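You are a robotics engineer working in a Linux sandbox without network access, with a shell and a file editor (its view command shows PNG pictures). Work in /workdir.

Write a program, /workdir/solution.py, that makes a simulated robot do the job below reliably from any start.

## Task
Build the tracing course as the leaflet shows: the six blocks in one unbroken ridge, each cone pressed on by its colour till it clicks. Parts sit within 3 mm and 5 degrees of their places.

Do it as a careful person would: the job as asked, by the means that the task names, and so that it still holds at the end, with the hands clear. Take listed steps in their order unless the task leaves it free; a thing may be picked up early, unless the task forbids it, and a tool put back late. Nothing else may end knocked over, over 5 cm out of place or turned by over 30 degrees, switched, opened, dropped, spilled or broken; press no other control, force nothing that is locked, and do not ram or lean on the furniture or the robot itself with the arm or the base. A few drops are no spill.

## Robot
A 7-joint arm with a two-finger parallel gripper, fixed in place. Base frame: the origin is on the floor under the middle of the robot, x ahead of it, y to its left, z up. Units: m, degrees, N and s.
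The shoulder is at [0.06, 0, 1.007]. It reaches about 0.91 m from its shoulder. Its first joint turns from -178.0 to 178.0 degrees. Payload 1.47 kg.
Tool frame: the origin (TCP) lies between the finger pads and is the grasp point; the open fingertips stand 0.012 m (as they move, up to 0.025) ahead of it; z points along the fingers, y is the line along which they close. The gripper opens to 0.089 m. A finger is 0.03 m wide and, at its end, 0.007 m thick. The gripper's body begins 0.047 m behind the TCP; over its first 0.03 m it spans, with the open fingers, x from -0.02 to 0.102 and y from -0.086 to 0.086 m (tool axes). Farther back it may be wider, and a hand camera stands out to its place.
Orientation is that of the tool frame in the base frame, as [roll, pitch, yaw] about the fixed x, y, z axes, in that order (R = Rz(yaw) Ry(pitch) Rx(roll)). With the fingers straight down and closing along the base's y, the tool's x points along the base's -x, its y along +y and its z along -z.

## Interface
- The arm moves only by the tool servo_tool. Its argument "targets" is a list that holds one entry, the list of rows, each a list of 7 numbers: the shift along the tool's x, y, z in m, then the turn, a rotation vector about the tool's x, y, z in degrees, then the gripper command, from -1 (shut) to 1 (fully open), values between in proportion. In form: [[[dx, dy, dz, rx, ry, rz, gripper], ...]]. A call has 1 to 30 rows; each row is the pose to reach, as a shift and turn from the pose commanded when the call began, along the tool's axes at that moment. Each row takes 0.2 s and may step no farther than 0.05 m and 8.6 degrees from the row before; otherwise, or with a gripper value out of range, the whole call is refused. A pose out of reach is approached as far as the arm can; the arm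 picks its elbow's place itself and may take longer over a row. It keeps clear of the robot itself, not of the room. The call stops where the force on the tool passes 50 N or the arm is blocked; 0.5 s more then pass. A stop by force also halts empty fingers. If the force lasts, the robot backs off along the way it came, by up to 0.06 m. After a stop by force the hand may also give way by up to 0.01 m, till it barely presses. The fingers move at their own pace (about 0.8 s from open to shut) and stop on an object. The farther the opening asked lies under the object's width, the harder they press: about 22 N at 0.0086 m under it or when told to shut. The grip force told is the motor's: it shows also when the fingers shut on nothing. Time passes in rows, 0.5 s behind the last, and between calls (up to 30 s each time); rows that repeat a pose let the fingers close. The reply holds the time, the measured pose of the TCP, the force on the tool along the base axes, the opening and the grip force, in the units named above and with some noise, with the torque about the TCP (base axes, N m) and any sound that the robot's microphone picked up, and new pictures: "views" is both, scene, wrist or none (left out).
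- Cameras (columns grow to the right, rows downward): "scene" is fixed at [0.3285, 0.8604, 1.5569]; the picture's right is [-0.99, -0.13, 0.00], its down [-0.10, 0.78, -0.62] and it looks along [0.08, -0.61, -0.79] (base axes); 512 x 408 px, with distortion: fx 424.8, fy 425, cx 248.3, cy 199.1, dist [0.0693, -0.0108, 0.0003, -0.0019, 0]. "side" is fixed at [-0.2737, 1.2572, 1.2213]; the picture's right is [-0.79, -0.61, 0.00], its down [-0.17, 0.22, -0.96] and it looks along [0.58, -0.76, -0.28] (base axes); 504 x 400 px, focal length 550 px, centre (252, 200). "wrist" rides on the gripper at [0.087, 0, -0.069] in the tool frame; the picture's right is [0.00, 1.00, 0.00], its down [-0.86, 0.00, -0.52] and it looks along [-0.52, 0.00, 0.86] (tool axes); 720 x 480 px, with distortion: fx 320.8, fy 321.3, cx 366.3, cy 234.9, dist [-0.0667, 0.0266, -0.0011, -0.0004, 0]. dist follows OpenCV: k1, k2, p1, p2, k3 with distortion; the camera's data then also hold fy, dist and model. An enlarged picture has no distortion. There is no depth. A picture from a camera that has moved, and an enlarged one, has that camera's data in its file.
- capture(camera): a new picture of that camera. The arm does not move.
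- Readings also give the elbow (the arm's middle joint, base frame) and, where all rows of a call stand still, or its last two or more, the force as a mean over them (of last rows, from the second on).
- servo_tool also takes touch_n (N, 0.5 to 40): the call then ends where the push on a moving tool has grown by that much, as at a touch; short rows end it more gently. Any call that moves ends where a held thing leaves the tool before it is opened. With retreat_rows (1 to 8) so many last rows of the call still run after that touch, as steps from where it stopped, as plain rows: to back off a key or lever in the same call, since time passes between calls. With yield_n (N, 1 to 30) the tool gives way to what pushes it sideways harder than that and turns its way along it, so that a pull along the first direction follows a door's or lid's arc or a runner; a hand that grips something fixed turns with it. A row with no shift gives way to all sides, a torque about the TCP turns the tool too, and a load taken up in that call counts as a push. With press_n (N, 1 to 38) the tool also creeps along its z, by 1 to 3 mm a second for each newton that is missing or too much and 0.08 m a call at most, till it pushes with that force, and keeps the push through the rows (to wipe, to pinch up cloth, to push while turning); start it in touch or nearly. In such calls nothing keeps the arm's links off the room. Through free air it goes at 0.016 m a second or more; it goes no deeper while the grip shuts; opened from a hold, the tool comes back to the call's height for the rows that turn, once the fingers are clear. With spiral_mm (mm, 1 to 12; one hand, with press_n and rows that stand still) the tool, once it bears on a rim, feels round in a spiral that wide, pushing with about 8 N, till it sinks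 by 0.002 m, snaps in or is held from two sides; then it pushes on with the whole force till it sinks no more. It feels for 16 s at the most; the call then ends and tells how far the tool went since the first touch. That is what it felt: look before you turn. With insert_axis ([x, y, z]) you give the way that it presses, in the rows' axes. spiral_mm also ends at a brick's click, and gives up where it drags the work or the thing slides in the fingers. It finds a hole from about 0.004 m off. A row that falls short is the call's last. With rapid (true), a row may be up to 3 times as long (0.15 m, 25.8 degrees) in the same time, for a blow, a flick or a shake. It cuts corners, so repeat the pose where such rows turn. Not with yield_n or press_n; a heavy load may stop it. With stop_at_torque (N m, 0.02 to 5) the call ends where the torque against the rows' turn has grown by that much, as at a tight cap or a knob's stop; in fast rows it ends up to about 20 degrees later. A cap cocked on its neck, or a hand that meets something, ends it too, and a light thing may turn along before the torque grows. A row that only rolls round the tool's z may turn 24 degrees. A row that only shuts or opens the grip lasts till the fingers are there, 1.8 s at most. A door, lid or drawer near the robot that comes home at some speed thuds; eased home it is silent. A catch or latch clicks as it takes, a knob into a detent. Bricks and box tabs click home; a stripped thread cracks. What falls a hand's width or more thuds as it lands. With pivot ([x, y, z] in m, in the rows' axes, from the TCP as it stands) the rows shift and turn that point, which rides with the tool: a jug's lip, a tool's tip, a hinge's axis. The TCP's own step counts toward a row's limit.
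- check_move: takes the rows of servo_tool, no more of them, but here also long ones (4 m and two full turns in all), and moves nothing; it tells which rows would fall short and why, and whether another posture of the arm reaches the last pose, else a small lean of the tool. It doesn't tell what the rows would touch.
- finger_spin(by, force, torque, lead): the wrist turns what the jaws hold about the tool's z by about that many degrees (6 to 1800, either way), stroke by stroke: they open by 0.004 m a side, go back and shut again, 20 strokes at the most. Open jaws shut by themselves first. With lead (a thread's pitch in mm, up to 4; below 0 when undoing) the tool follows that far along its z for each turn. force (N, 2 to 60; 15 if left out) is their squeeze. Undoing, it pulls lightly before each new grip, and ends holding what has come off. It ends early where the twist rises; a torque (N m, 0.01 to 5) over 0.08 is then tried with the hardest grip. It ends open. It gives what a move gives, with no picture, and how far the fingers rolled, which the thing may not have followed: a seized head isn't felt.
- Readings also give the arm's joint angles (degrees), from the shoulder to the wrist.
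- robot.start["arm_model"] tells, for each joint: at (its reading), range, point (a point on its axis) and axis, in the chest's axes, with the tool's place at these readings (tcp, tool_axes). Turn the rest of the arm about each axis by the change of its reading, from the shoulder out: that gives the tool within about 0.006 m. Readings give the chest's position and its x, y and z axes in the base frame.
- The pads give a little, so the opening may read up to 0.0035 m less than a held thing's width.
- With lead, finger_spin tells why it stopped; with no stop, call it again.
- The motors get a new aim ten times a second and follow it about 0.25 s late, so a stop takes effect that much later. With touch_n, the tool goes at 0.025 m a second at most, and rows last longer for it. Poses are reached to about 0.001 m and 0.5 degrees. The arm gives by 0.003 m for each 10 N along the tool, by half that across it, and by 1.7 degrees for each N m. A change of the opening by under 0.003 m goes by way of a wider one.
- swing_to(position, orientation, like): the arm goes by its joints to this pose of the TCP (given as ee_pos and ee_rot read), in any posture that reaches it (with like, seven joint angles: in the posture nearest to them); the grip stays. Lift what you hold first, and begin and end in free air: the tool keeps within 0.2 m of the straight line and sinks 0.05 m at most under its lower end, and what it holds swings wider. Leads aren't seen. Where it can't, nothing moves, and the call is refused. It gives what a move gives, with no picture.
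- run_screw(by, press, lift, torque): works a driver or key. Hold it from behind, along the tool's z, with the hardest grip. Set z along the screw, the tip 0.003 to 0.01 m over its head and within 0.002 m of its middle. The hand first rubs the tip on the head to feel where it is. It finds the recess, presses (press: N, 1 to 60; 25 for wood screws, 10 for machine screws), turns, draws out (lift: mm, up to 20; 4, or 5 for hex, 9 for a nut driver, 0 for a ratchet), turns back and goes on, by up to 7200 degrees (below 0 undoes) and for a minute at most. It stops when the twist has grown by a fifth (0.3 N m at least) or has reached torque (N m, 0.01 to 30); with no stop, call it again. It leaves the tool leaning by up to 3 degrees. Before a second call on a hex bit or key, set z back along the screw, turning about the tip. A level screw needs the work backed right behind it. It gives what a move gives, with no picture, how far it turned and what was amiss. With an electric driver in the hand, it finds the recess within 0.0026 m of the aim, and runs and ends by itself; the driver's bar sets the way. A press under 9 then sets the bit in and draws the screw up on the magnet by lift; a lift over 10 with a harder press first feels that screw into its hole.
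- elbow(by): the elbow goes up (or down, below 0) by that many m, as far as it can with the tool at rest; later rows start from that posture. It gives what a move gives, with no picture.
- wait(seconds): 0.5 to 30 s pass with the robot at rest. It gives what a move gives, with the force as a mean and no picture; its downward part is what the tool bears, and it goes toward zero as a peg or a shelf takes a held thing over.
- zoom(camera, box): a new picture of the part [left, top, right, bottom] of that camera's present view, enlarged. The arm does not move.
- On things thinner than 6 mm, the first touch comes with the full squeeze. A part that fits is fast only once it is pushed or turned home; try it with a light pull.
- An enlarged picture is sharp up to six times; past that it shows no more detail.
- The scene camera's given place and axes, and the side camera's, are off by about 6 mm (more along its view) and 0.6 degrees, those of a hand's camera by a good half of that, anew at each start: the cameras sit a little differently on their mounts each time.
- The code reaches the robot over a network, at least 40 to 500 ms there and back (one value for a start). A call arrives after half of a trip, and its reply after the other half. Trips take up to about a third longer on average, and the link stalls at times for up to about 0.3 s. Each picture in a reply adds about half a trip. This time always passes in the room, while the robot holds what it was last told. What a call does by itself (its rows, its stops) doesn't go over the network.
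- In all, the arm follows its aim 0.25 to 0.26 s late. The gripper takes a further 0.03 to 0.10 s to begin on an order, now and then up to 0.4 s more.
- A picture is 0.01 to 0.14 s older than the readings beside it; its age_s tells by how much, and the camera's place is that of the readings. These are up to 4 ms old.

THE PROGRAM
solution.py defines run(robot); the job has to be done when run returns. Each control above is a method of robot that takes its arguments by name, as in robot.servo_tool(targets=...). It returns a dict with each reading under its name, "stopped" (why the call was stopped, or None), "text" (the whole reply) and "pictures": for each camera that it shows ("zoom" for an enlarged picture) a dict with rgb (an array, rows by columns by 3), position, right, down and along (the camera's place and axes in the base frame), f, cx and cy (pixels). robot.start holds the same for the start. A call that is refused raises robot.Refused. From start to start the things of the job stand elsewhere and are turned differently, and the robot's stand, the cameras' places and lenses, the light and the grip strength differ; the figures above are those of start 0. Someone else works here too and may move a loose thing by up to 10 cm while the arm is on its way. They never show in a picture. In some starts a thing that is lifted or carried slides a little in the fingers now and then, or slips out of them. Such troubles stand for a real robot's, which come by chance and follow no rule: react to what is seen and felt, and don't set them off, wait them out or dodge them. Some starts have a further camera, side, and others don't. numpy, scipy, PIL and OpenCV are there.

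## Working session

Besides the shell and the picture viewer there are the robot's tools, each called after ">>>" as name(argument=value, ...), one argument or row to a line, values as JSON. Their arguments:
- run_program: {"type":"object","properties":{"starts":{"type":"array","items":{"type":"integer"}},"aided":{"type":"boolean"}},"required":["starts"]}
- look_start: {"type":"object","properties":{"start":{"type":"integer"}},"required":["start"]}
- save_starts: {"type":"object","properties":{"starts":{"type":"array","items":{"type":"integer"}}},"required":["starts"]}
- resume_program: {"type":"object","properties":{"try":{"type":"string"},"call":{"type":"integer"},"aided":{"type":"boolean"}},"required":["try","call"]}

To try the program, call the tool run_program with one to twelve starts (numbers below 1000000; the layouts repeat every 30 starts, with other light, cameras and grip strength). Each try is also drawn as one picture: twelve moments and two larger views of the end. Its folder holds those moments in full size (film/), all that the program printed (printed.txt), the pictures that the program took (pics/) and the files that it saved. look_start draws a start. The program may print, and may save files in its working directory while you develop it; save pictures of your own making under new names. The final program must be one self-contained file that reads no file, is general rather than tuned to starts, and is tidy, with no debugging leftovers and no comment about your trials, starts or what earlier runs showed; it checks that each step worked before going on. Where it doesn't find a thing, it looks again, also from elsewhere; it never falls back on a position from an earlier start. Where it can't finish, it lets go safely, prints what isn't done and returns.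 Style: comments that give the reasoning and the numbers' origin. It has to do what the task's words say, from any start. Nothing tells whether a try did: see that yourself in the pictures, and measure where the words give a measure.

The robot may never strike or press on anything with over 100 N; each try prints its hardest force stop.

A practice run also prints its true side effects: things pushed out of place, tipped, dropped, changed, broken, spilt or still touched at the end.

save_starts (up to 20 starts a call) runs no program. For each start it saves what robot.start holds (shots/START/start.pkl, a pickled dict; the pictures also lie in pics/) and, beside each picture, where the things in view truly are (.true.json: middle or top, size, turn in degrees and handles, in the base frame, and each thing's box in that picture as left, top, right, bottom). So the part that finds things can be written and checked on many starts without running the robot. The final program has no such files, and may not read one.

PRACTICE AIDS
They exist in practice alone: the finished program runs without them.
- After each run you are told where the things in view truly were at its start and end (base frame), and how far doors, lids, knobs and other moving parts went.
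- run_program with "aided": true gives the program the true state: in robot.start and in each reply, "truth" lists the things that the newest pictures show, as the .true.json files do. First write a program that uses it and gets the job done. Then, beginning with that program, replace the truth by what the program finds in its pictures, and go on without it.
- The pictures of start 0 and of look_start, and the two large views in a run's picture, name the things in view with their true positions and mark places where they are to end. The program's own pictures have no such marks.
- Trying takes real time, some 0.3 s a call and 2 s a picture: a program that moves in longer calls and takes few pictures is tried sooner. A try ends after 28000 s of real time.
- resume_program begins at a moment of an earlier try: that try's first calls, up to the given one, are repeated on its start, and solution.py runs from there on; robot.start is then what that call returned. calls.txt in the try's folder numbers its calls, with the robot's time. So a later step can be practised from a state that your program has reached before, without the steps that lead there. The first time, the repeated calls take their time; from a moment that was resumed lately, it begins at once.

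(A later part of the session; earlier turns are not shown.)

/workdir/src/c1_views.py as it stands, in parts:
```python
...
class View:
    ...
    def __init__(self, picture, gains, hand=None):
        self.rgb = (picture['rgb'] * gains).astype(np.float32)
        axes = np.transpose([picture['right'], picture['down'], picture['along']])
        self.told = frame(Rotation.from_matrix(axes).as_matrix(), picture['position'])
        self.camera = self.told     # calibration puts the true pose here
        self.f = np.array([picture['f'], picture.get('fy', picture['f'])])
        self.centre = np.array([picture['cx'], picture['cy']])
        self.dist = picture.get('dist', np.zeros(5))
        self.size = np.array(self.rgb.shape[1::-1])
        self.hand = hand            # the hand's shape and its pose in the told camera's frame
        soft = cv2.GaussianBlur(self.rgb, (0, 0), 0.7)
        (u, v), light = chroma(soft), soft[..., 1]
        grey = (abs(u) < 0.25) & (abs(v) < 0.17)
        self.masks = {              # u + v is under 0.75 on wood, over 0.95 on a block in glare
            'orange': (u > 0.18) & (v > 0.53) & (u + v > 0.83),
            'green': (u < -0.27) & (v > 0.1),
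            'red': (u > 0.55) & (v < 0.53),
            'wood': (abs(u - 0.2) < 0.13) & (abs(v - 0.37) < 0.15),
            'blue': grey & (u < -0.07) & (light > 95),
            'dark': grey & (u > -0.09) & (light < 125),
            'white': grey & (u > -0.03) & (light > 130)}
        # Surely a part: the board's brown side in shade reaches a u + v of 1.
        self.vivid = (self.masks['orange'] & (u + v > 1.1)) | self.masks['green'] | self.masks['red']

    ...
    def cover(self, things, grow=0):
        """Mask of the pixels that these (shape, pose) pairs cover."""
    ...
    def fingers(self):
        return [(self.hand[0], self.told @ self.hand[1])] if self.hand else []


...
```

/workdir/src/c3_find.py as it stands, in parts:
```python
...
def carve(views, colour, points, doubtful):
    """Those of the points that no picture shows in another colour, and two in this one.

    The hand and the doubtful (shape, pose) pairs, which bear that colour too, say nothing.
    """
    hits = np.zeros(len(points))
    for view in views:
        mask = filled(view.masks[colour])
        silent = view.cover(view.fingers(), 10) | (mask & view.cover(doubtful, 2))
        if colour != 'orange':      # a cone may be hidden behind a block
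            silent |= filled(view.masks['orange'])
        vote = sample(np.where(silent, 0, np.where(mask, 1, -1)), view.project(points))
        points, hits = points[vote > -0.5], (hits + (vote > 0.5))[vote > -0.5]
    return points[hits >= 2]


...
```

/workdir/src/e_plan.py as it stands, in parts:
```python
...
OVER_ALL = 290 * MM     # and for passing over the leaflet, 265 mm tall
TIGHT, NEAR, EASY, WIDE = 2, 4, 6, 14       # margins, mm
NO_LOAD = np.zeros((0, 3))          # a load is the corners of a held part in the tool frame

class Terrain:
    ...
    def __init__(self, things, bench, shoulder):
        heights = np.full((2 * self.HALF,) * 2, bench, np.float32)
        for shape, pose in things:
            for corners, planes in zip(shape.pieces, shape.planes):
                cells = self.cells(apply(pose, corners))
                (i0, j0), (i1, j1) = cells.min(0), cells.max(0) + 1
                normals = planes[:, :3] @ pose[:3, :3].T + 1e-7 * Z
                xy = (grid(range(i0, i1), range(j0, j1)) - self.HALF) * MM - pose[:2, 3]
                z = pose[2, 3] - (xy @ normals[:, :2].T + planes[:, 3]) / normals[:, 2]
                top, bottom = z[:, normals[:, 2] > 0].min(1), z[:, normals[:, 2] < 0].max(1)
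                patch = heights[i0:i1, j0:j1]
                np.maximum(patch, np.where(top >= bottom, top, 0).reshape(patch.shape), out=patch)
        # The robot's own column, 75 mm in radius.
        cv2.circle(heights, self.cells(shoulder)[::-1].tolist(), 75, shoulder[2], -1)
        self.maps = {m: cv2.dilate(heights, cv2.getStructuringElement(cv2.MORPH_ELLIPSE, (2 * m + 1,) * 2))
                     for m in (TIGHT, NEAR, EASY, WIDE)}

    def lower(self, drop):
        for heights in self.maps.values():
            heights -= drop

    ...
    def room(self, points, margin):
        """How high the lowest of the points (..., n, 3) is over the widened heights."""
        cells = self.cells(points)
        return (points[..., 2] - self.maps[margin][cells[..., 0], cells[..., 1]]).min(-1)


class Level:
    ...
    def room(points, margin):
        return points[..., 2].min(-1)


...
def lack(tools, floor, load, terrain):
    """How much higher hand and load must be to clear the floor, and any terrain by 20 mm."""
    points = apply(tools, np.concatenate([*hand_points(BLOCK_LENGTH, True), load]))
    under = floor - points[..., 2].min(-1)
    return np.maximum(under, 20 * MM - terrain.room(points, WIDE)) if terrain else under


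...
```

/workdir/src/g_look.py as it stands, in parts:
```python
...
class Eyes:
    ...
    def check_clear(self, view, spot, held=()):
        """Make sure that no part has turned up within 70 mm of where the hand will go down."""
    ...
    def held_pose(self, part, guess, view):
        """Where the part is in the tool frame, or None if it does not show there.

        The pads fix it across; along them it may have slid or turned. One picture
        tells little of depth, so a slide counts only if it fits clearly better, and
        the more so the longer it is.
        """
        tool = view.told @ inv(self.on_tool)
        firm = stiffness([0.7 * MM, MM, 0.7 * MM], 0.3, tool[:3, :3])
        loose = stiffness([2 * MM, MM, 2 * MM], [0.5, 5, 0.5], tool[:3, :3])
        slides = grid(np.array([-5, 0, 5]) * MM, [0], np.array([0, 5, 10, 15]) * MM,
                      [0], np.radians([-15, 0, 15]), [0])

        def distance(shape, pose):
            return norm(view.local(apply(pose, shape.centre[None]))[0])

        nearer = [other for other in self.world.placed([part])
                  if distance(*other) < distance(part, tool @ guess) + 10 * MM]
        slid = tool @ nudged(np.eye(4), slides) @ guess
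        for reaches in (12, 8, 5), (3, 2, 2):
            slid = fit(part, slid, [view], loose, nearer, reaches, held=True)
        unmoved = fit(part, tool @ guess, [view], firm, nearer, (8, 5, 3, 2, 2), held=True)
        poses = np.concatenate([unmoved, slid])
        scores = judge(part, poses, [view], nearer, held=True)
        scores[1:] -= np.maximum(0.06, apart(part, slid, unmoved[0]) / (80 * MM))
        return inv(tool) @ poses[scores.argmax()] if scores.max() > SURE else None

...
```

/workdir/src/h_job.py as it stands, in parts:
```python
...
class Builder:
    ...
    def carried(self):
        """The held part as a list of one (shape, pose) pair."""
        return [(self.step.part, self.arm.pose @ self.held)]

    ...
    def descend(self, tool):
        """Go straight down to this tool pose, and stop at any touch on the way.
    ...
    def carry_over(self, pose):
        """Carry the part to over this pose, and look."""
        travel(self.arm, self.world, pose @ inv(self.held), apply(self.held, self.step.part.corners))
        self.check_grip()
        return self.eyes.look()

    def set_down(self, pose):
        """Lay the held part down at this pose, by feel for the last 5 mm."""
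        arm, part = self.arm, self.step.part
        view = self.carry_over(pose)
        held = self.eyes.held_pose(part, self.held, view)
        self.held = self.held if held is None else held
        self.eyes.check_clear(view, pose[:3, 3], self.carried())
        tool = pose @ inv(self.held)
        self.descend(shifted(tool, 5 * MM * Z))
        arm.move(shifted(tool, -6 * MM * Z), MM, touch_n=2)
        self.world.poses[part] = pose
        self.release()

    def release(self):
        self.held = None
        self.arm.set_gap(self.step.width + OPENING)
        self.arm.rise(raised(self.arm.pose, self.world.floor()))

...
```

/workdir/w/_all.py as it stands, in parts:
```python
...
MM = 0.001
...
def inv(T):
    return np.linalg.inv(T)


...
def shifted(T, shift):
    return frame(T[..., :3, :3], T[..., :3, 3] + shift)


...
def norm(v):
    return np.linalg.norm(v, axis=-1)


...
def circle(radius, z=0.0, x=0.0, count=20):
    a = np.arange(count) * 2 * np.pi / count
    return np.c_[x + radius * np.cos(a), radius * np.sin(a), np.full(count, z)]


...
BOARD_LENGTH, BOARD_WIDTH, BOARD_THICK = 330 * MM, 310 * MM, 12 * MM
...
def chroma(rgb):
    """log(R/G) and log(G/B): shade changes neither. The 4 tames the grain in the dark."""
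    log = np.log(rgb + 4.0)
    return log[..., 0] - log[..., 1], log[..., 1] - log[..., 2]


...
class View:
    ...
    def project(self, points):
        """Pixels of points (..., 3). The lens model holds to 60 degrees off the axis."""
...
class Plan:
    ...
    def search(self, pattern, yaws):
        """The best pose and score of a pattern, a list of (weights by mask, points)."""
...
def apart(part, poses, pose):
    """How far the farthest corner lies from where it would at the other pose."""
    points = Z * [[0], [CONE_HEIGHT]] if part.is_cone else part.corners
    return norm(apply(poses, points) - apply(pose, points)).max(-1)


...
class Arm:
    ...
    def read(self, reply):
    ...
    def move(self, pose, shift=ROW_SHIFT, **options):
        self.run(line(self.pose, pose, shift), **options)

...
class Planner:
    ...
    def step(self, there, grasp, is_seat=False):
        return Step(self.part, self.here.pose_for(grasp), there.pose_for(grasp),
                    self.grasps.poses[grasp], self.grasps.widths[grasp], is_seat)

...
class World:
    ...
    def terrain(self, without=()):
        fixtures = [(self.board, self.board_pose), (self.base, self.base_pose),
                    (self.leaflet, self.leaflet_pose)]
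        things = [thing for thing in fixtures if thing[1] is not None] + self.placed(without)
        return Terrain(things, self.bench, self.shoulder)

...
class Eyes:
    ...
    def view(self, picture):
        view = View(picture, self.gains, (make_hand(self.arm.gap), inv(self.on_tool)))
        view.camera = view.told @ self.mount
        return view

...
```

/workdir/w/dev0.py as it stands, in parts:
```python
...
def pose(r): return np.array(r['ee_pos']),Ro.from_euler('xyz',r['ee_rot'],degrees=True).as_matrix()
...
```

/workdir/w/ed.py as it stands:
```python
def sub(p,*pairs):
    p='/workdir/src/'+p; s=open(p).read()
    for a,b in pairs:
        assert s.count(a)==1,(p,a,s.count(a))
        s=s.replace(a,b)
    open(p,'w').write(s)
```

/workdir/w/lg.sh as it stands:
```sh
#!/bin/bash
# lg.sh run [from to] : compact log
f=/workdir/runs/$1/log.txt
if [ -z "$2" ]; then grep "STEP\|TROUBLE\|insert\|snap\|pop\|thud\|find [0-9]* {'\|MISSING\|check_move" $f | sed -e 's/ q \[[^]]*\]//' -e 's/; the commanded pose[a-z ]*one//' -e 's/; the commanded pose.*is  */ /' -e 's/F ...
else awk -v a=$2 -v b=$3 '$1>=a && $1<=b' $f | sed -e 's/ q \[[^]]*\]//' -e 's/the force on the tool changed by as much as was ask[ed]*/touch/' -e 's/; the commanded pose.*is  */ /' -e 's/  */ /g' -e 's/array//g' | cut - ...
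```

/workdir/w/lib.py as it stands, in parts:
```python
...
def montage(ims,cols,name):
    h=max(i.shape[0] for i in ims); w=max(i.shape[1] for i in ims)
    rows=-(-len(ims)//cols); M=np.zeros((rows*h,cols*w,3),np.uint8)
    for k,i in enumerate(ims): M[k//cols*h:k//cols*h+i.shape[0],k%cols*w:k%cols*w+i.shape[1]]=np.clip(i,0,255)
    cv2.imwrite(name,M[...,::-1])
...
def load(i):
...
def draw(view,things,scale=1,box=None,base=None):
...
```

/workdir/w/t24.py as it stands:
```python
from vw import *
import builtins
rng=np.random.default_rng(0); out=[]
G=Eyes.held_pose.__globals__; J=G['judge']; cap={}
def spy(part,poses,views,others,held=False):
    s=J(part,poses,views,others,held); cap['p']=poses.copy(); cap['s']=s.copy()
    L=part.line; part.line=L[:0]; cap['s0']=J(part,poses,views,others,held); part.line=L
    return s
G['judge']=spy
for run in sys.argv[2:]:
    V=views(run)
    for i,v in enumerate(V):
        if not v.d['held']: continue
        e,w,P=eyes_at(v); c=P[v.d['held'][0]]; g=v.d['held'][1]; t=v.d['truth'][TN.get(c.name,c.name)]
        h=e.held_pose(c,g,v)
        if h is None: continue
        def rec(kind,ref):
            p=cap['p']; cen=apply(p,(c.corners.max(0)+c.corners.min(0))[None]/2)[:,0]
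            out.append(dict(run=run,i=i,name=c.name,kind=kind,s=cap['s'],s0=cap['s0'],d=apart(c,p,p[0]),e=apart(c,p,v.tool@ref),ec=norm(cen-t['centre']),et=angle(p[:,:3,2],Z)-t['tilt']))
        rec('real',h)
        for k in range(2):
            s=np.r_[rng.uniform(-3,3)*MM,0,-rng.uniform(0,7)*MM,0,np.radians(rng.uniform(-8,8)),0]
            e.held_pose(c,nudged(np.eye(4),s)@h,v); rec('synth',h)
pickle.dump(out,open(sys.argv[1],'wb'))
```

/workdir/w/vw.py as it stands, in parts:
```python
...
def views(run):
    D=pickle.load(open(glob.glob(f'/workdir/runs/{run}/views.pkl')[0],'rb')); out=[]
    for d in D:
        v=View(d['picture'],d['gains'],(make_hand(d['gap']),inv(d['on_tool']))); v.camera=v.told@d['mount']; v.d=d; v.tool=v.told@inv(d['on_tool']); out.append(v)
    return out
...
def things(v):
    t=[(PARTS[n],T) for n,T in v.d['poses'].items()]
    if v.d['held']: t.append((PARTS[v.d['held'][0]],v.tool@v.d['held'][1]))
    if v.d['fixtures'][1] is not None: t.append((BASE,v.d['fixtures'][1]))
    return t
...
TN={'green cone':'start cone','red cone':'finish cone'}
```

```bash
cd /workdir/w && export OMP_NUM_THREADS=1; awk '$1>=266 && $1<=294' ../runs/020_start51/log.txt | sed 's/  */ /g; s/array//g' | cut -c1-190; python3 - <<'E'
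from vw import *
V=views('020_start51')
montage([draw(V[i],things(V[i])) for i in (26,27,28,63)],2,'m.png')
E
```

```text
 266.7 #129 servo 19 {'touch_n': 3} [461.7 386. 811.1] F [ 0.4 1.4 -0.7] gap 0.022 q [ 36 28 9 106 -7 46 -40] stopped in row 18: the force on the tool changed by as much as was ask 
 266.7 insert True rel [-0.8 -0.6 -1.3] [ 0.2 0.1 -0.2]
 267.9 #130 servo 2 [461.8 386. 811.1] F [-0.1 0.1 0.1] gap 0.0325 q [ 36 28 9 106 -7 46 -40] L 0 0 miss [0.1 0. 0. ] 0.0 
 269.2 #131 servo 4 [461.5 385.4 865.8] F [ 0.1 -1.4 0.5] gap 0.0325 q [ 35 23 10 104 -6 53 -40] L 54 0 miss [-0.1 -0.6 0.9] 0.1 
 269.2 view 26
 269.2 judge base 2 0.54
 269.2 base [-0.1 0.4 0. ] [-0.1 -0.1 0. ]
 269.2 judge step block 1 0.91
 269.2 confirm step block moved [ 0.1 -0.1 0.5] [-0.4 0.2 -0.5] err [0.5 0.9 0.1] tilt 0/0
 269.2 STEP hollow block seat 0 1 22
 274.4 #134 servo 14 [582.5 332.9 864.7] F [-1. -1.1 0.1] gap 0.0325 q [ 15 37 23 86 -16 61 -139] L 132 93 miss [0.1 0.8 0.1] 0.2 
 274.4 view 27
 274.4 judge hollow block 1 1.41
 274.4 confirm hollow block moved [-0.1 -1. -0.5] [-0.2 -0.3 0.3] err [ 0.1 0.4 -0.6] tilt 0/0
 277.2 #136 servo 10 {'touch_n': 4} [581.9 331. 827.5] F [0. 0.5 0.4] gap 0.0325 q [ 15 39 23 88 -17 56 -138] L 36 0 miss [-0.2 -0.4 -0.8] 0.3 
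 279.4 #137 servo 8 {'touch_n': 4} [581.7 331.4 800.3] F [0.6 0.1 0.2] gap 0.0325 q [ 16 42 22 89 -19 53 -138] L 27 0 miss [-0.4 0.1 0. ] 0.4 
 281.0 #138 servo 5 {'touch_n': 4} [582. 331.5 789.9] F [0.1 0.7 0.2] gap 0.0325 q [ 16 42 22 89 -19 52 -137] L 10 0 miss [-0.1 0.3 -0.4] 0.3 
 282.4 #139 servo 2 [582. 331.5 790. ] F [-0.1 -0.1 0.3] gap 0.022 q [ 16 42 22 89 -19 52 -137] L 0 0 miss [0. 0. 0.1] 0.0 
 283.9 #140 servo 3 [582.5 331.3 811.3] F [ 1.6 -0.8 -0.5] gap 0.022 q [ 15 41 22 88 -18 55 -137] L 21 0 miss [ 0.5 -0.4 0.2] 0.0 
 287.4 #142 servo 14 [462.7 426.7 871.9] F [ 1.1 -0.5 -0.6] gap 0.022 q [ 38 28 10 96 -4 56 -40] L 165 92 miss [-0.2 -1.1 0.1] 0.4 
 287.4 view 28
 287.4 judge hollow block 37 1.20
 287.4 held (([ 1.2, 0.4, 22.4]), ([-1.1, 1.2, 1.2]), 'err [ 0.3 -0.2 -1.4] tilt 2/1')
 287.4 judge base 2 0.26
 287.4 base [-0.4 0.5 -0.2] [ 0. -0.1 -0. ]
 287.4 TROUBLE something has been moved
 289.5 #144 servo 3 [462.3 427.1 895.3] F [0.4 0.3 0.5] gap 0.022 q [ 38 26 10 95 -4 59 -39] L 23 0 miss [-0.5 0.4 0.5] 0.4 
 293.0 #146 servo 14 [582.2 332.8 833.2] F [ 0.7 0.4 -1.1] gap 0.022 q [ 17 38 20 89 -17 56 -139] L 165 94 miss [ 0.4 0.5 -0.1] 0.4 
 293.0 view 29
 293.0 judge hollow block 37 1.15
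 293.0 held (([-1. , -0.2, 0.6]), ([ 0.5, -0.3, 0.1]), 'err [ 1.4 0.6 -1.2] tilt 1/1')
```

View /workdir/w/m.png

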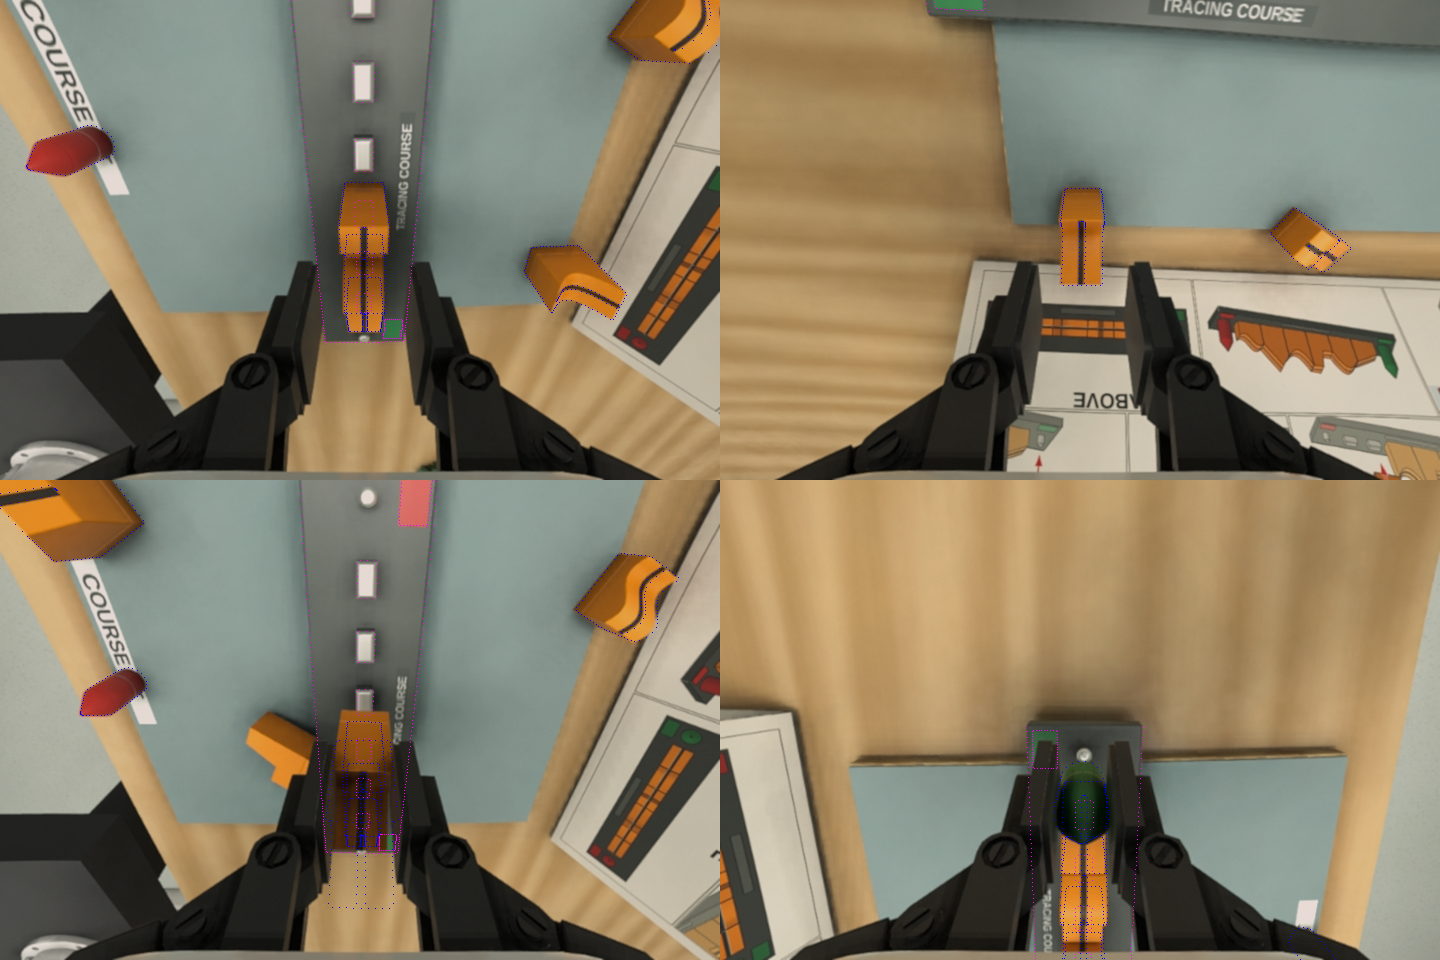

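```bash
cd /workdir/w && export OMP_NUM_THREADS=1 OPENBLAS_NUM_THREADS=1; python3 - <<'E'
from ed import sub
sub('e_plan.py',("""                     for m in (TIGHT, NEAR, EASY, WIDE)}
""","""                     for m in (TIGHT, NEAR, EASY, WIDE)}
        # A carried part can slide 35 mm out of the pads and still be held: under it,
        # all that stands higher than the board counts up to 15 mm taller.
        self.maps[CARRY] = self.maps[WIDE] + np.clip(self.maps[WIDE] - bench - BOARD_THICK, 0, 15 * MM)
"""),
("TIGHT, NEAR, EASY, WIDE = 2, 4, 6, 14       # margins, mm\n","TIGHT, NEAR, EASY, WIDE, CARRY = 2, 4, 6, 14, 'carry'       # margins, mm\n"),
("20 * MM - terrain.room(points, WIDE))","20 * MM - terrain.room(points, CARRY))"))
E
(python3 t24.py h3.pkl 020_start34 020_start33 020_start35 020_start36 020_start49 > o1 2>&1 & python3 t24.py h4.pkl 020_start38 020_start39 020_start45 020_start56 020_start51 > o2 2>&1; wait); cat o1 o2
cat > t25.py <<'E'
import pickle, numpy as np
A=sum((pickle.load(open(f'h{i}.pkl','rb')) for i in (1,2,3,4)),[])
def ev(name,f):
    o=[]
    for kind in 'real','synth':
        e=[];t=[]
        for r in R:
            if r['kind']!=kind: continue
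            s=f(r); k=s.argmax(); e.append(r['ec'][k]*1e3); t.append(abs(r['et'][k]))
        e=np.array(e);t=np.array(t); o.append(f"{kind} n{len(e)} mean {e.mean():.2f} >3:{(e>3).sum()} >5:{(e>5).sum()} tilt>3:{(t>3).sum()} >6:{(t>6).sum()}")
    print(f'{name:20s}',' | '.join(o))
def pen(r,a,b,key='s'):
    s=r[key].copy(); s[1:]-=np.maximum(a,r['d'][1:]/b); return s
for cone in True,False:
  R=[r for r in A if ('cone' in r['name'])==cone]
  for a,b in (.06,.08),(.12,.08),(.12,.04),(.2,.04),(9,1):
    ev(f'{cone} {a} {b}',lambda r:pen(r,a,b))
for r in A:
    if r['kind']=='real':
        k=r['s'][1:].argmax()+1
        if r['s'][k]-r['s'][0]>.06: print(r['run'],r['i'],r['name'][:5],'s %.2f %.2f d %.1f ec %.1f %.1f et %.0f %.0f'%(r['s'][0],r['s'][k],r['d'][k]*1e3,r['ec'][0]*1e3,r['ec'][k]*1e3,r['et'][0],r['et'][k]))
E
python3 t25.py
```

```text
True 0.06 0.08       real n91 mean 1.53 >3:3 >5:0 tilt>3:6 >6:5 | synth n182 mean 2.10 >3:40 >5:1 tilt>3:47 >6:23
True 0.12 0.08       real n91 mean 1.51 >3:3 >5:0 tilt>3:4 >6:4 | synth n182 mean 2.14 >3:44 >5:3 tilt>3:48 >6:21
True 0.12 0.04       real n91 mean 1.51 >3:3 >5:0 tilt>3:5 >6:4 | synth n182 mean 2.07 >3:37 >5:3 tilt>3:52 >6:26
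True 0.2 0.04        real n91 mean 1.51 >3:3 >5:0 tilt>3:4 >6:4 | synth n182 mean 2.16 >3:42 >5:3 tilt>3:57 >6:23
True 9 1             real n91 mean 1.50 >3:2 >5:0 tilt>3:4 >6:4 | synth n182 mean 3.76 >3:106 >5:55 tilt>3:112 >6:36
False 0.06 0.08      real n302 mean 1.50 >3:7 >5:1 tilt>3:3 >6:1 | synth n604 mean 1.71 >3:36 >5:7 tilt>3:51 >6:17
False 0.12 0.08      real n302 mean 1.50 >3:7 >5:1 tilt>3:4 >6:2 | synth n604 mean 1.72 >3:36 >5:9 tilt>3:62 >6:20
False 0.12 0.04      real n302 mean 1.49 >3:7 >5:1 tilt>3:4 >6:1 | synth n604 mean 1.75 >3:40 >5:12 tilt>3:70 >6:22
False 0.2 0.04       real n302 mean 1.49 >3:7 >5:1 tilt>3:4 >6:2 | synth n604 mean 1.79 >3:45 >5:12 tilt>3:92 >6:28
False 9 1            real n302 mean 1.69 >3:11 >5:6 tilt>3:4 >6:2 | synth n604 mean 3.66 >3:305 >5:178 tilt>3:318 >6:109
017_start4 9 ramp  s -0.29 1.51 d 9.2 ec 8.6 0.8 et -3 0
017_start4 30 ramp  s -0.27 1.37 d 3.1 ec 2.5 1.1 et -1 -1
017_start4 34 arch  s 1.31 1.37 d 2.0 ec 0.8 1.6 et -1 -0
017_start4 35 arch  s 1.30 1.38 d 2.4 ec 1.1 1.6 et -0 -1
017_start1 36 wave  s 1.37 1.53 d 22.4 ec 2.3 8.6 et -0 37
017_start1 44 wave  s 1.39 1.46 d 24.0 ec 0.8 8.2 et -0 39
017_start1 45 wave  s 1.41 1.49 d 24.3 ec 1.1 7.8 et -0 39
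017_start11 38 green s 0.65 0.73 d 7.3 ec 1.1 4.3 et 0 4
017_start16 19 ramp  s 1.20 1.28 d 1.0 ec 3.0 3.6 et -0 -0
017_start16 39 hollo s 1.08 1.17 d 1.8 ec 1.5 2.7 et 0 0
017_start16 61 red c s 0.68 0.76 d 0.4 ec 1.2 1.0 et 1 1
016_start0 6 ramp  s 1.21 1.33 d 1.3 ec 2.2 2.6 et -1 1
016_start2 22 arch  s 0.91 1.41 d 2.3 ec 2.1 1.0 et -1 -1
016_start2 23 arch  s 0.91 1.40 d 5.0 ec 4.4 1.4 et 1 1
016_start2 34 step  s 0.38 1.11 d 10.7 ec 9.2 1.9 et -2 -1
016_start2 46 wave  s 1.39 1.46 d 18.0 ec 1.5 5.8 et -0 30
017_start22 9 ramp  s 1.22 1.41 d 2.1 ec 1.4 2.0 et -1 1
017_start22 13 arch  s 1.21 1.54 d 1.6 ec 1.1 1.4 et -0 -0
017_start22 17 step  s 0.49 1.15 d 1.8 ec 0.3 1.6 et 1 0
017_start22 34 peak  s 1.27 1.55 d 3.6 ec 2.7 1.6 et -2 -0
017_start23 20 hollo s 0.37 0.70 d 5.8 ec 1.4 4.3 et -1 5
017_start24 21 hollo s 0.76 0.82 d 2.7 ec 1.0 1.2 et -3 2
017_start24 26 hollo s 1.15 1.21 d 1.3 ec 1.4 0.8 et -1 -2
017_start25 6 ramp  s 1.24 1.46 d 1.4 ec 1.2 2.1 et 0 1
017_start25 18 hollo s 1.24 1.30 d 0.1 ec 1.5 1.5 et -0 -0
017_start25 34 green s -0.32 0.79 d 6.9 ec 2.2 3.5 et 1 -2
016_start12 17 step  s 0.95 1.02 d 2.4 ec 3.4 1.7 et -1 0
016_start12 22 hollo s 0.06 1.15 d 22.8 ec 20.9 3.0 et -13 -2
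020_start34 18 ramp  s -0.95 1.54 d 3.8 ec 3.8 2.4 et -5 -1
020_start34 48 red c s 0.62 0.72 d 2.9 ec 0.9 3.0 et -0 0
020_start35 8 ramp  s 1.18 1.28 d 0.5 ec 1.8 2.0 et 0 0
020_start35 16 step  s 1.02 1.09 d 0.5 ec 2.7 2.8 et -1 -1
020_start49 23 ramp  s 1.16 1.29 d 1.2 ec 3.2 3.6 et -0 1
020_start49 65 ramp  s 1.30 1.39 d 0.4 ec 0.9 1.2 et -1 -1
020_start38 12 ramp  s 1.19 1.42 d 1.4 ec 0.7 1.2 et -1 0
020_start38 13 ramp  s 1.25 1.35 d 0.7 ec 1.0 0.7 et -0 -1
020_start38 34 wave  s -0.06 0.64 d 6.5 ec 2.2 5.0 et -1 9
020_start39 7 ramp  s 1.31 1.39 d 1.2 ec 1.6 1.8 et 1 1
020_start39 22 peak  s 1.45 1.52 d 0.7 ec 1.8 2.1 et -0 -0
020_start45 14 step  s 0.74 0.87 d 0.6 ec 1.4 1.3 et 1 0
020_start45 21 hollo s 1.18 1.25 d 0.7 ec 1.7 2.0 et 0 1
020_start45 32 green s 0.73 0.79 d 2.1 ec 0.8 0.5 et -1 2
020_start56 6 ramp  s 1.42 1.50 d 0.7 ec 0.7 1.0 et -1 0
020_start51 24 step  s 0.46 1.07 d 10.8 ec 9.2 1.3 et 1 2
020_start51 28 hollo s -0.17 1.20 d 22.6 ec 21.2 1.1 et -0 1
020_start51 63 green s 0.68 0.75 d 4.4 ec 1.4 1.2 et -0 10
```

```bash
cd /workdir/w && export OMP_NUM_THREADS=1 OPENBLAS_NUM_THREADS=1; python3 - <<'E'
from ed import sub
sub('g_look.py',("np.maximum(0.06, apart(part, slid","np.maximum(0.12, apart(part, slid"))
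E
python3 - <<'E'
from vw import *
V=views('020_start51'); print(V[0].d['truth']['step block'])
ims=[]
for v in V[:6]:
    v.camera=v.told@V[6].d['mount']; im=np.clip(v.rgb,0,255).astype(np.uint8).copy(); p=v.project(np.array(v.d['truth']['step block']['centre'])); cv2.circle(im,tuple(int(x) for x in p),30,(255,0,255),1); ims.append(cv2.resize(im,None,fx=.7,fy=.7,interpolation=cv2.INTER_AREA))
montage(ims,3,'m.png')
E
```

```text
{'name': 'step block', 'centre': [0.432, 0.665, 0.757], 'size': [0.034, 0.022, 0.05], 'yaw': -77.0, 'tilt': 90, 'foot_top_z': [0.74, 0.774]}
```

View /workdir/w/m.png

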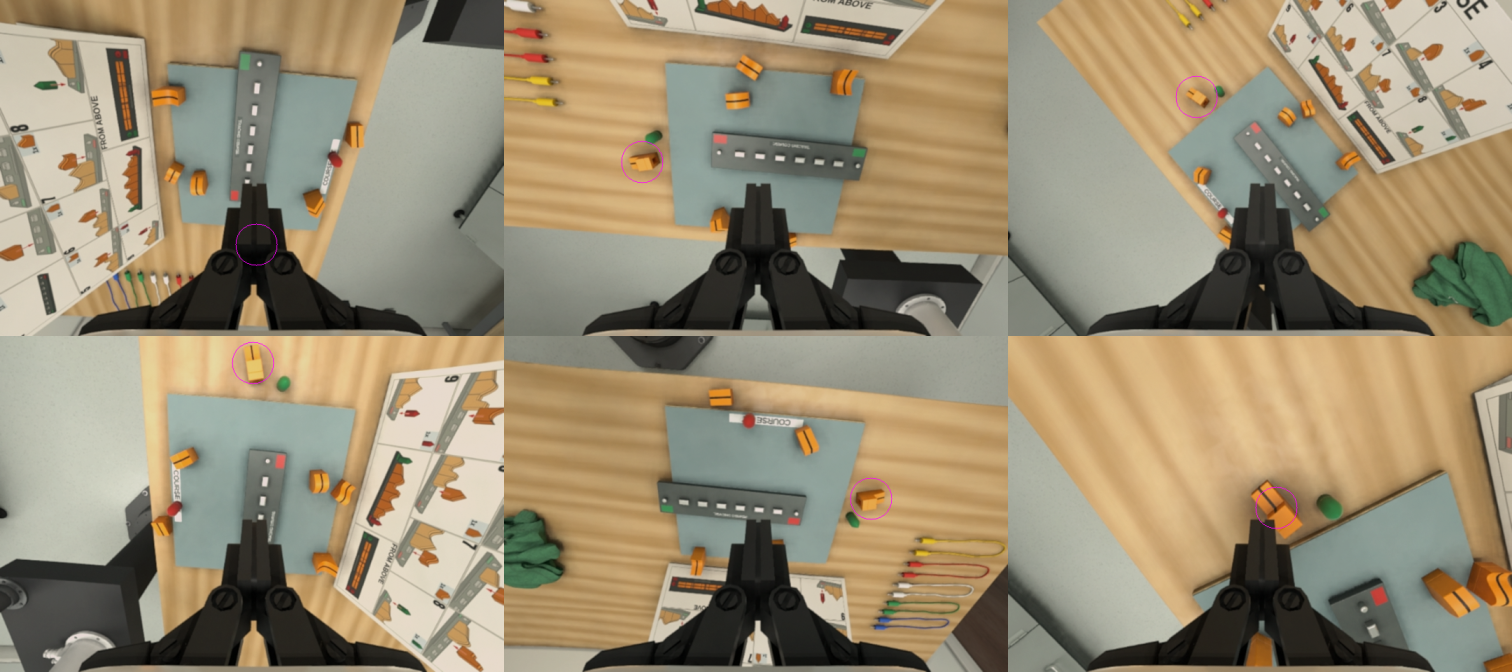

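```bash
cd /workdir/w && export OMP_NUM_THREADS=1 OPENBLAS_NUM_THREADS=1; python3 - <<'E'
from vw import *
V=views('020_start51'); print(V[0].d['gains'])
for v in V[1:6]:
    v.camera=v.told@V[6].d['mount']; p=v.project(np.array(v.d['truth']['step block']['centre'])).round().astype(int)
    for dx,dy in (-6,8),(6,-12),(-40,0):
        x,y=p+[dx,dy]; raw=v.d['picture']['rgb'][y,x]; u,w=chroma(v.rgb[y,x]); print(raw,'%.2f %.2f'%(u,w),v.masks['orange'][y,x],end=' | ')
    print()
# saturation in all survey views
for r in sorted(glob.glob('../runs/020*')):
    V=views(os.path.basename(r))[:5]; print(r[-7:],[round(float((v.d['picture']['rgb'].max(-1)>=250).mean()),3) for v in V],V[0].d['gains'].round(2))
E
```

```text
[0.906  0.8571 0.8364]
[250 185  83] 0.35 0.79 True | [131  85  43] 0.47 0.65 True | [223 191 132] 0.21 0.38 False | 
[181 156 114] 0.20 0.33 False | [194 166 118] 0.21 0.35 False | [233 207 152] 0.17 0.32 False | 
[254 232 130] 0.14 0.59 False | [255 201  79] 0.29 0.92 True | [255 230 174] 0.16 0.30 False | 
[253 190  80] 0.33 0.86 True | [140  80  19] 0.59 1.29 True | [157 173 162] -0.04 0.09 False | 
[153  78  15] 0.70 1.45 True | [223 146  67] 0.47 0.77 True | [156 132  95] 0.22 0.34 False | 
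start33 [0.0, 0.0, 0.0, 0.002, 0.0] [1.1  1.02 1.  ]
start34 [0.0, 0.0, 0.0, 0.0, 0.0] [1.19 1.09 1.05]
start35 [0.0, 0.0, 0.0, 0.0, 0.0] [1.16 1.07 1.01]
start36 [0.0, 0.0, 0.0, 0.0, 0.0] [1.28 1.18 1.16]
start38 [0.0, 0.0, 0.0, 0.0, 0.0] [1.14 1.07 1.03]
start39 [0.003, 0.004, 0.0, 0.0, 0.004] [1.   0.94 0.93]
start45 [0.01, 0.002, 0.001, 0.031, 0.007] [1.01 0.9  0.86]
start49 [0.0, 0.0, 0.001, 0.001, 0.0] [1.13 1.04 1.  ]
start51 [0.005, 0.005, 0.003, 0.199, 0.004] [0.91 0.86 0.84]
start56 [0.0, 0.0, 0.0, 0.004, 0.0] [1.05 0.99 0.97]
```

```bash
cd /workdir/w && export OMP_NUM_THREADS=1 OPENBLAS_NUM_THREADS=1; python3 - <<'E'
from ed import sub
sub('c1_views.py',("""        grey = (abs(u) < 0.25) & (abs(v) < 0.17)
""","""        grey = (abs(u) < 0.25) & (abs(v) < 0.17)
        self.glare = picture['rgb'][..., 0] > 245       # red is clipped, so u tells nothing
"""),
("""        self.masks = {              # u + v is under 0.75 on wood, over 0.95 on a block in glare
            'orange': (u > 0.18) & (v > 0.53) & (u + v > 0.83),
""","""        self.masks = {              # u + v is under 0.75 on wood and over 0.95 on a block
            'orange': (v > 0.53) & (self.glare | (u > 0.18) & (u + v > 0.83)),
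"""))
sub('c3_find.py',("""    The hand and the doubtful (shape, pose) pairs, which bear that colour too, say nothing.
""","""    Glare says nothing; nor do the hand and the doubtful (shape, pose) pairs, which bear
    that colour too.
"""),
("silent = view.cover(view.fingers(), 10) | (mask & view.cover(doubtful, 2))","silent = view.cover(view.fingers(), 10) | np.where(mask, view.cover(doubtful, 2), view.glare)"))
E
./lg.sh 020_start36 285 356 | grep -v "servo . {" | cut -c1-170; python3 - <<'E'
from vw import *
V=views('020_start36'); ids=[]
for i,v in enumerate(V):
    if 285<v.d['t']<356: t=v.d['truth']['step block']; print(i,v.d['t'],t['centre'],t['tilt'],t['yaw'],v.tool[:3,3]); ids.append(i)
montage([draw(V[i],things(V[i]),2,(250,150,480,390)) for i in ids],3,'m.png')
E
```

```text
 290.2 #120 servo 2 [ 339.7 -447.4 788.4] F [-0.1 0. -0.1] gap 0.0344 L 0 0 miss [0. 0. 0.2] 0.1 
 291.9 #121 servo 3 [ 340. -447.7 826.1] F [-0.6 0.8 -0.8] gap 0.0344 L 37 0 miss [ 0.4 -0. 0.3] 0.1 
 297.8 #123 servo 22 [ 224.2 -454.9 816.1] F [ 0. 0. -1.] gap 0.0344 L 116 165 miss [-0.2 -0.1 -0.5] 0.3 
 300.1 #124 servo 7 [ 201.3 -456.9 807.5] F [-0.2 -0.2 -0.2] gap 0.0344 L 25 37 miss [0.4 0. 0.2] 0.3 
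 300.1 view 22
 300.1 judge step block 37 1.33
 300.1 held (([ 0.4, -1. , 0.1]), ([-0.1, -0.2, -0.4]), 'err [ 0.1 1.4 -0.2] tilt 0/1')
 307.3 #128 servo 13 {'touch_n': 2} [ 199.7 -458.4 781.4] F [-0.7 0. 0.9] gap 0.0344 stopped in row 9: touch 
 308.8 #129 servo 2 [ 199.8 -458.4 781.4] F [-0.2 0. -0.2] gap 0.0437 L 0 0 miss [0.1 0. 0. ] 0.0 
 310.9 #130 servo 6 [ 199.9 -458.8 866.1] F [-0.5 -0.7 -0.3] gap 0.0437 L 84 0 miss [ 0.1 -0.2 0.3] 0.5 
 310.9 STEP step block seat 0 0 22
 313.7 #131 servo 2 [ 200.5 -458.7 866.3] F [-0.2 0.1 0.1] gap 0.0314 L 0 0 miss [0.6 0.1 0.2] 0.1 
 318.8 #133 servo 16 [ 225.8 -449.1 864.4] F [-0.3 0.8 0.3] gap 0.0314 L 28 105 miss [-0.6 -0.2 -0.6] 0.2 
 318.8 view 23
 318.8 judge step block 1 0.92
 318.8 confirm step block moved [-1.3 -2.2 -0.6] [-0.2 0. 0.1] err [ 0.1 -0.1 -0. ] tilt 0/0
 328.2 #138 servo 2 [ 224.6 -450.8 792.3] F [0.1 0. 0.4] gap 0.0222 L 0 0 miss [-0.1 -0.1 0.4] 0.4 
 329.9 #139 servo 3 [ 224.8 -450.2 813.7] F [-0.1 0.4 -0.2] gap 0.0222 L 21 0 miss [0.2 0.6 0.7] 0.0 
 336.1 #141 servo 23 [ 317.6 -398.5 835.5] F [-2. -4.8 5. ] gap 0.0226 L 110 168 miss [-0.8 -3.2 2.1] 1.2 
 340.0 #142 servo 15 [ 366.1 -350.4 864.6] F [-0.6 0.2 0.2] gap 0.0226 L 73 102 miss [ 1. 2.4 -2. ] 1.2 
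 340.0 view 24
 340.0 judge step block 37 0.34
 340.0 held None
 340.0 TROUBLE the step block does not show in the fingers
 342.5 #144 servo 2 [ 364.8 -350.7 867.8] F [-0.3 0.3 -0.1] gap 0.0226 L 3 0 miss [-1.3 -0.3 -0.2] 0.3 
 348.5 #146 servo 22 [ 280.8 -419.2 825. ] F [0.1 0.5 0.9] gap 0.0226 L 118 166 miss [0.9 1. 0.8] 0.3 
 352.4 #147 servo 15 [ 226.5 -451.9 813. ] F [ 1.4 -1. 4.2] gap 0.022 L 65 104 miss [ 1.4 -1.1 0. ] 0.8 
 352.4 view 25
 352.4 judge step block 37 0.38
 352.4 held None
 352.4 TROUBLE something has been moved
 354.6 #149 servo 26 {'touch_n': 2} [ 225.3 -451.2 812.1] F [ 0.3 -0.5 -0.9] gap 0.022 stopped in row 2: touch 
22 300.1 [0.227, -0.457, 0.803] 1 90.0 [ 0.2018 -0.4584  0.8077]
23 318.8 [0.225, -0.459, 0.777] 0 90.0 [ 0.2271 -0.4495  0.8644]
24 340.0 [0.351, -0.349, 0.817] 61 -178.0 [ 0.3661 -0.3504  0.8643]
25 352.4 [0.226, -0.428, 0.772] 83 79.0 [ 0.2268 -0.452   0.8136]
```

View /workdir/w/m.png

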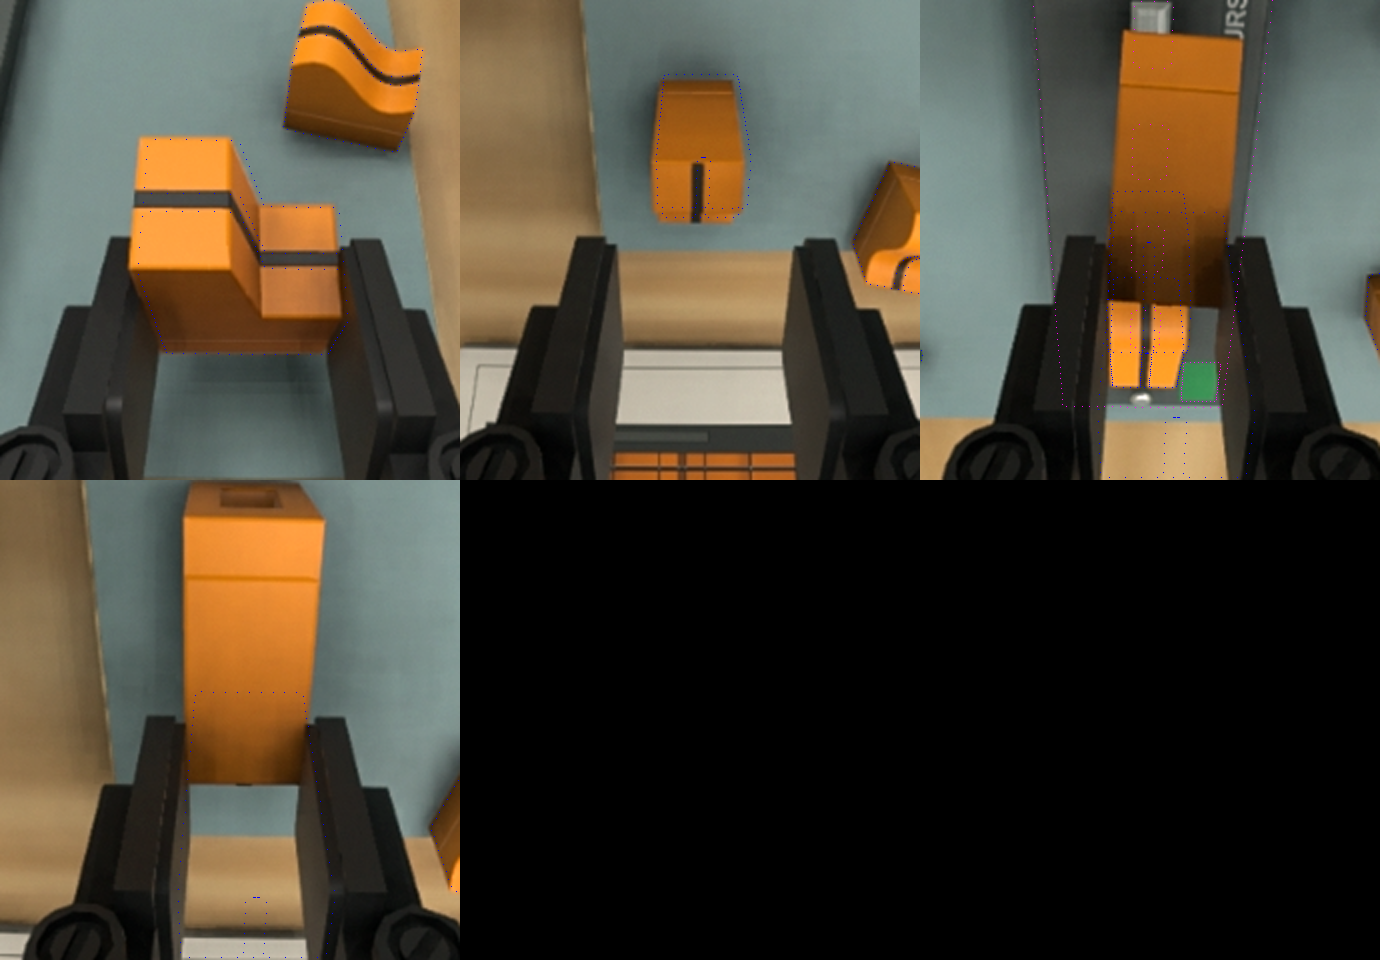

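```bash
cd /workdir/w && export OMP_NUM_THREADS=1; cat > t27.py <<'E'
from vw import *
for r in sorted(glob.glob('../runs/0[12][0-9]_*')):
    if not os.path.exists(r+'/log.txt') or not os.path.exists(r+'/views.pkl'): continue
    L=open(r+'/log.txt').read().split('\n'); V=None
    for k,l in enumerate(L):
        if 'STEP' in l: name=' '.join(l.split()[2:4]); step=l
        if 'servo' in l and 'held thing left' in l:
            D=pickle.load(open(r+'/views.pkl','rb')); t=float(l.split()[0]); pos=np.array(re.search(r'\[([^\]]*)\] F',l).group(1).split(),float)/1e3
            after=[d for d in D if d['t']>t and d['gap']<.005]; before=[d for d in D if d['t']<t]
            n=TN.get(name,name); c0=np.array(before[-1]['truth'][n]['centre'])
            if not after: continue
            c=after[0]['truth'][n]; prev=[x for x in L[:k] if 'servo' in x][-1]
            print(os.path.basename(r),name[:5],'row',re.search(r'row (\d+)',l).group(1),'of',l.split()[3],'from',c0,'tcp',pos.round(3),'->',c['centre'],c['tilt'],'dist %.0f'%(norm((c['centre']-pos)[:2])*1e3),'thud' in l)
E
python3 t27.py
```

```text
015_start0 ramp  row 7 of 24 from [0.248 0.218 0.769] tcp [0.265 0.205 0.881] -> [0.226, 0.192, 0.011] 90 dist 41 True
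016_start2 arch  row 14 of 21 from [0.56  0.457 0.775] tcp [0.518 0.465 0.857] -> [0.578, 0.512, 0.763] 90 dist 76 False
017_start22 hollo row 16 of 22 from [ 0.104 -0.487  0.765] tcp [ 0.218 -0.414  0.83 ] -> [0.183, -0.415, 0.777] 0 dist 35 False
017_start25 red c row 8 of 12 from [0.518 0.377 0.774] tcp [0.486 0.33  0.861] -> [0.529, 0.347, 0.761] 90 dist 46 False
020_start34 ramp  row 15 of 28 from [ 0.159 -0.312  0.751] tcp [ 0.311 -0.268  0.834] -> [0.195, -0.256, 0.763] 90 dist 117 False
020_start36 step  row 24 of 24 from [ 0.492 -0.175  0.751] tcp [ 0.283 -0.43   0.832] -> [0.344, -0.448, 0.763] 90 dist 64 False
020_start38 ramp  row 17 of 17 from [ 0.287 -0.174  0.757] tcp [ 0.343 -0.343  0.827] -> [0.349, -0.311, 0.781] 1 dist 33 False
020_start51 step  row 9 of 13 from [0.357 0.36  0.777] tcp [0.424 0.376 0.86 ] -> [0.37, 0.37, 0.777] 0 dist 55 False
```

```bash
cd /workdir/w && export OMP_NUM_THREADS=1 OPENBLAS_NUM_THREADS=1; python3 - <<'E'
from ed import sub
sub('g_look.py',("np.array([0, 5, 10, 15]) * MM,","np.arange(0, 31, 6) * MM,"))
sub('h_job.py',("""        \"\"\"Lay the held part down at this pose, by feel for the last 5 mm.\"\"\"
        arm, part = self.arm, self.step.part
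        view = self.carry_over(pose)
        held = self.eyes.held_pose(part, self.held, view)
        self.held = self.held if held is None else held
        self.eyes.check_clear(view, pose[:3, 3], self.carried())
        tool = pose @ inv(self.held)
        self.descend(shifted(tool, 5 * MM * Z))
        arm.move(shifted(tool, -6 * MM * Z), MM, touch_n=2)
        self.world.poses[part] = pose
        self.release()
""","""        \"\"\"Lay the held part down at this pose, by feel from 5 mm over it.\"\"\"
        view = self.carry_over(pose)
        with suppress(Trouble):
            self.measure_held(view)
            self.eyes.check_clear(view, pose[:3, 3], self.carried())
        self.descend(shifted(pose @ inv(self.held), 5 * MM * Z))
        self.world.poses[self.step.part] = pose
        self.let_down()
"""))
E
sed -n '/def set_down/,/def measure/p' ../src/h_job.py
```

```text
    def set_down(self, pose):
        """Lay the held part down at this pose, by feel from 5 mm over it."""
        view = self.carry_over(pose)
        with suppress(Trouble):
            self.measure_held(view)
            self.eyes.check_clear(view, pose[:3, 3], self.carried())
        self.descend(shifted(pose @ inv(self.held), 5 * MM * Z))
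        self.world.poses[self.step.part] = pose
        self.let_down()

    def release(self):
        self.held = None
        self.arm.set_gap(self.step.width + OPENING)
        self.arm.rise(raised(self.arm.pose, self.world.floor()))

    def measure(self, seat, view):
```

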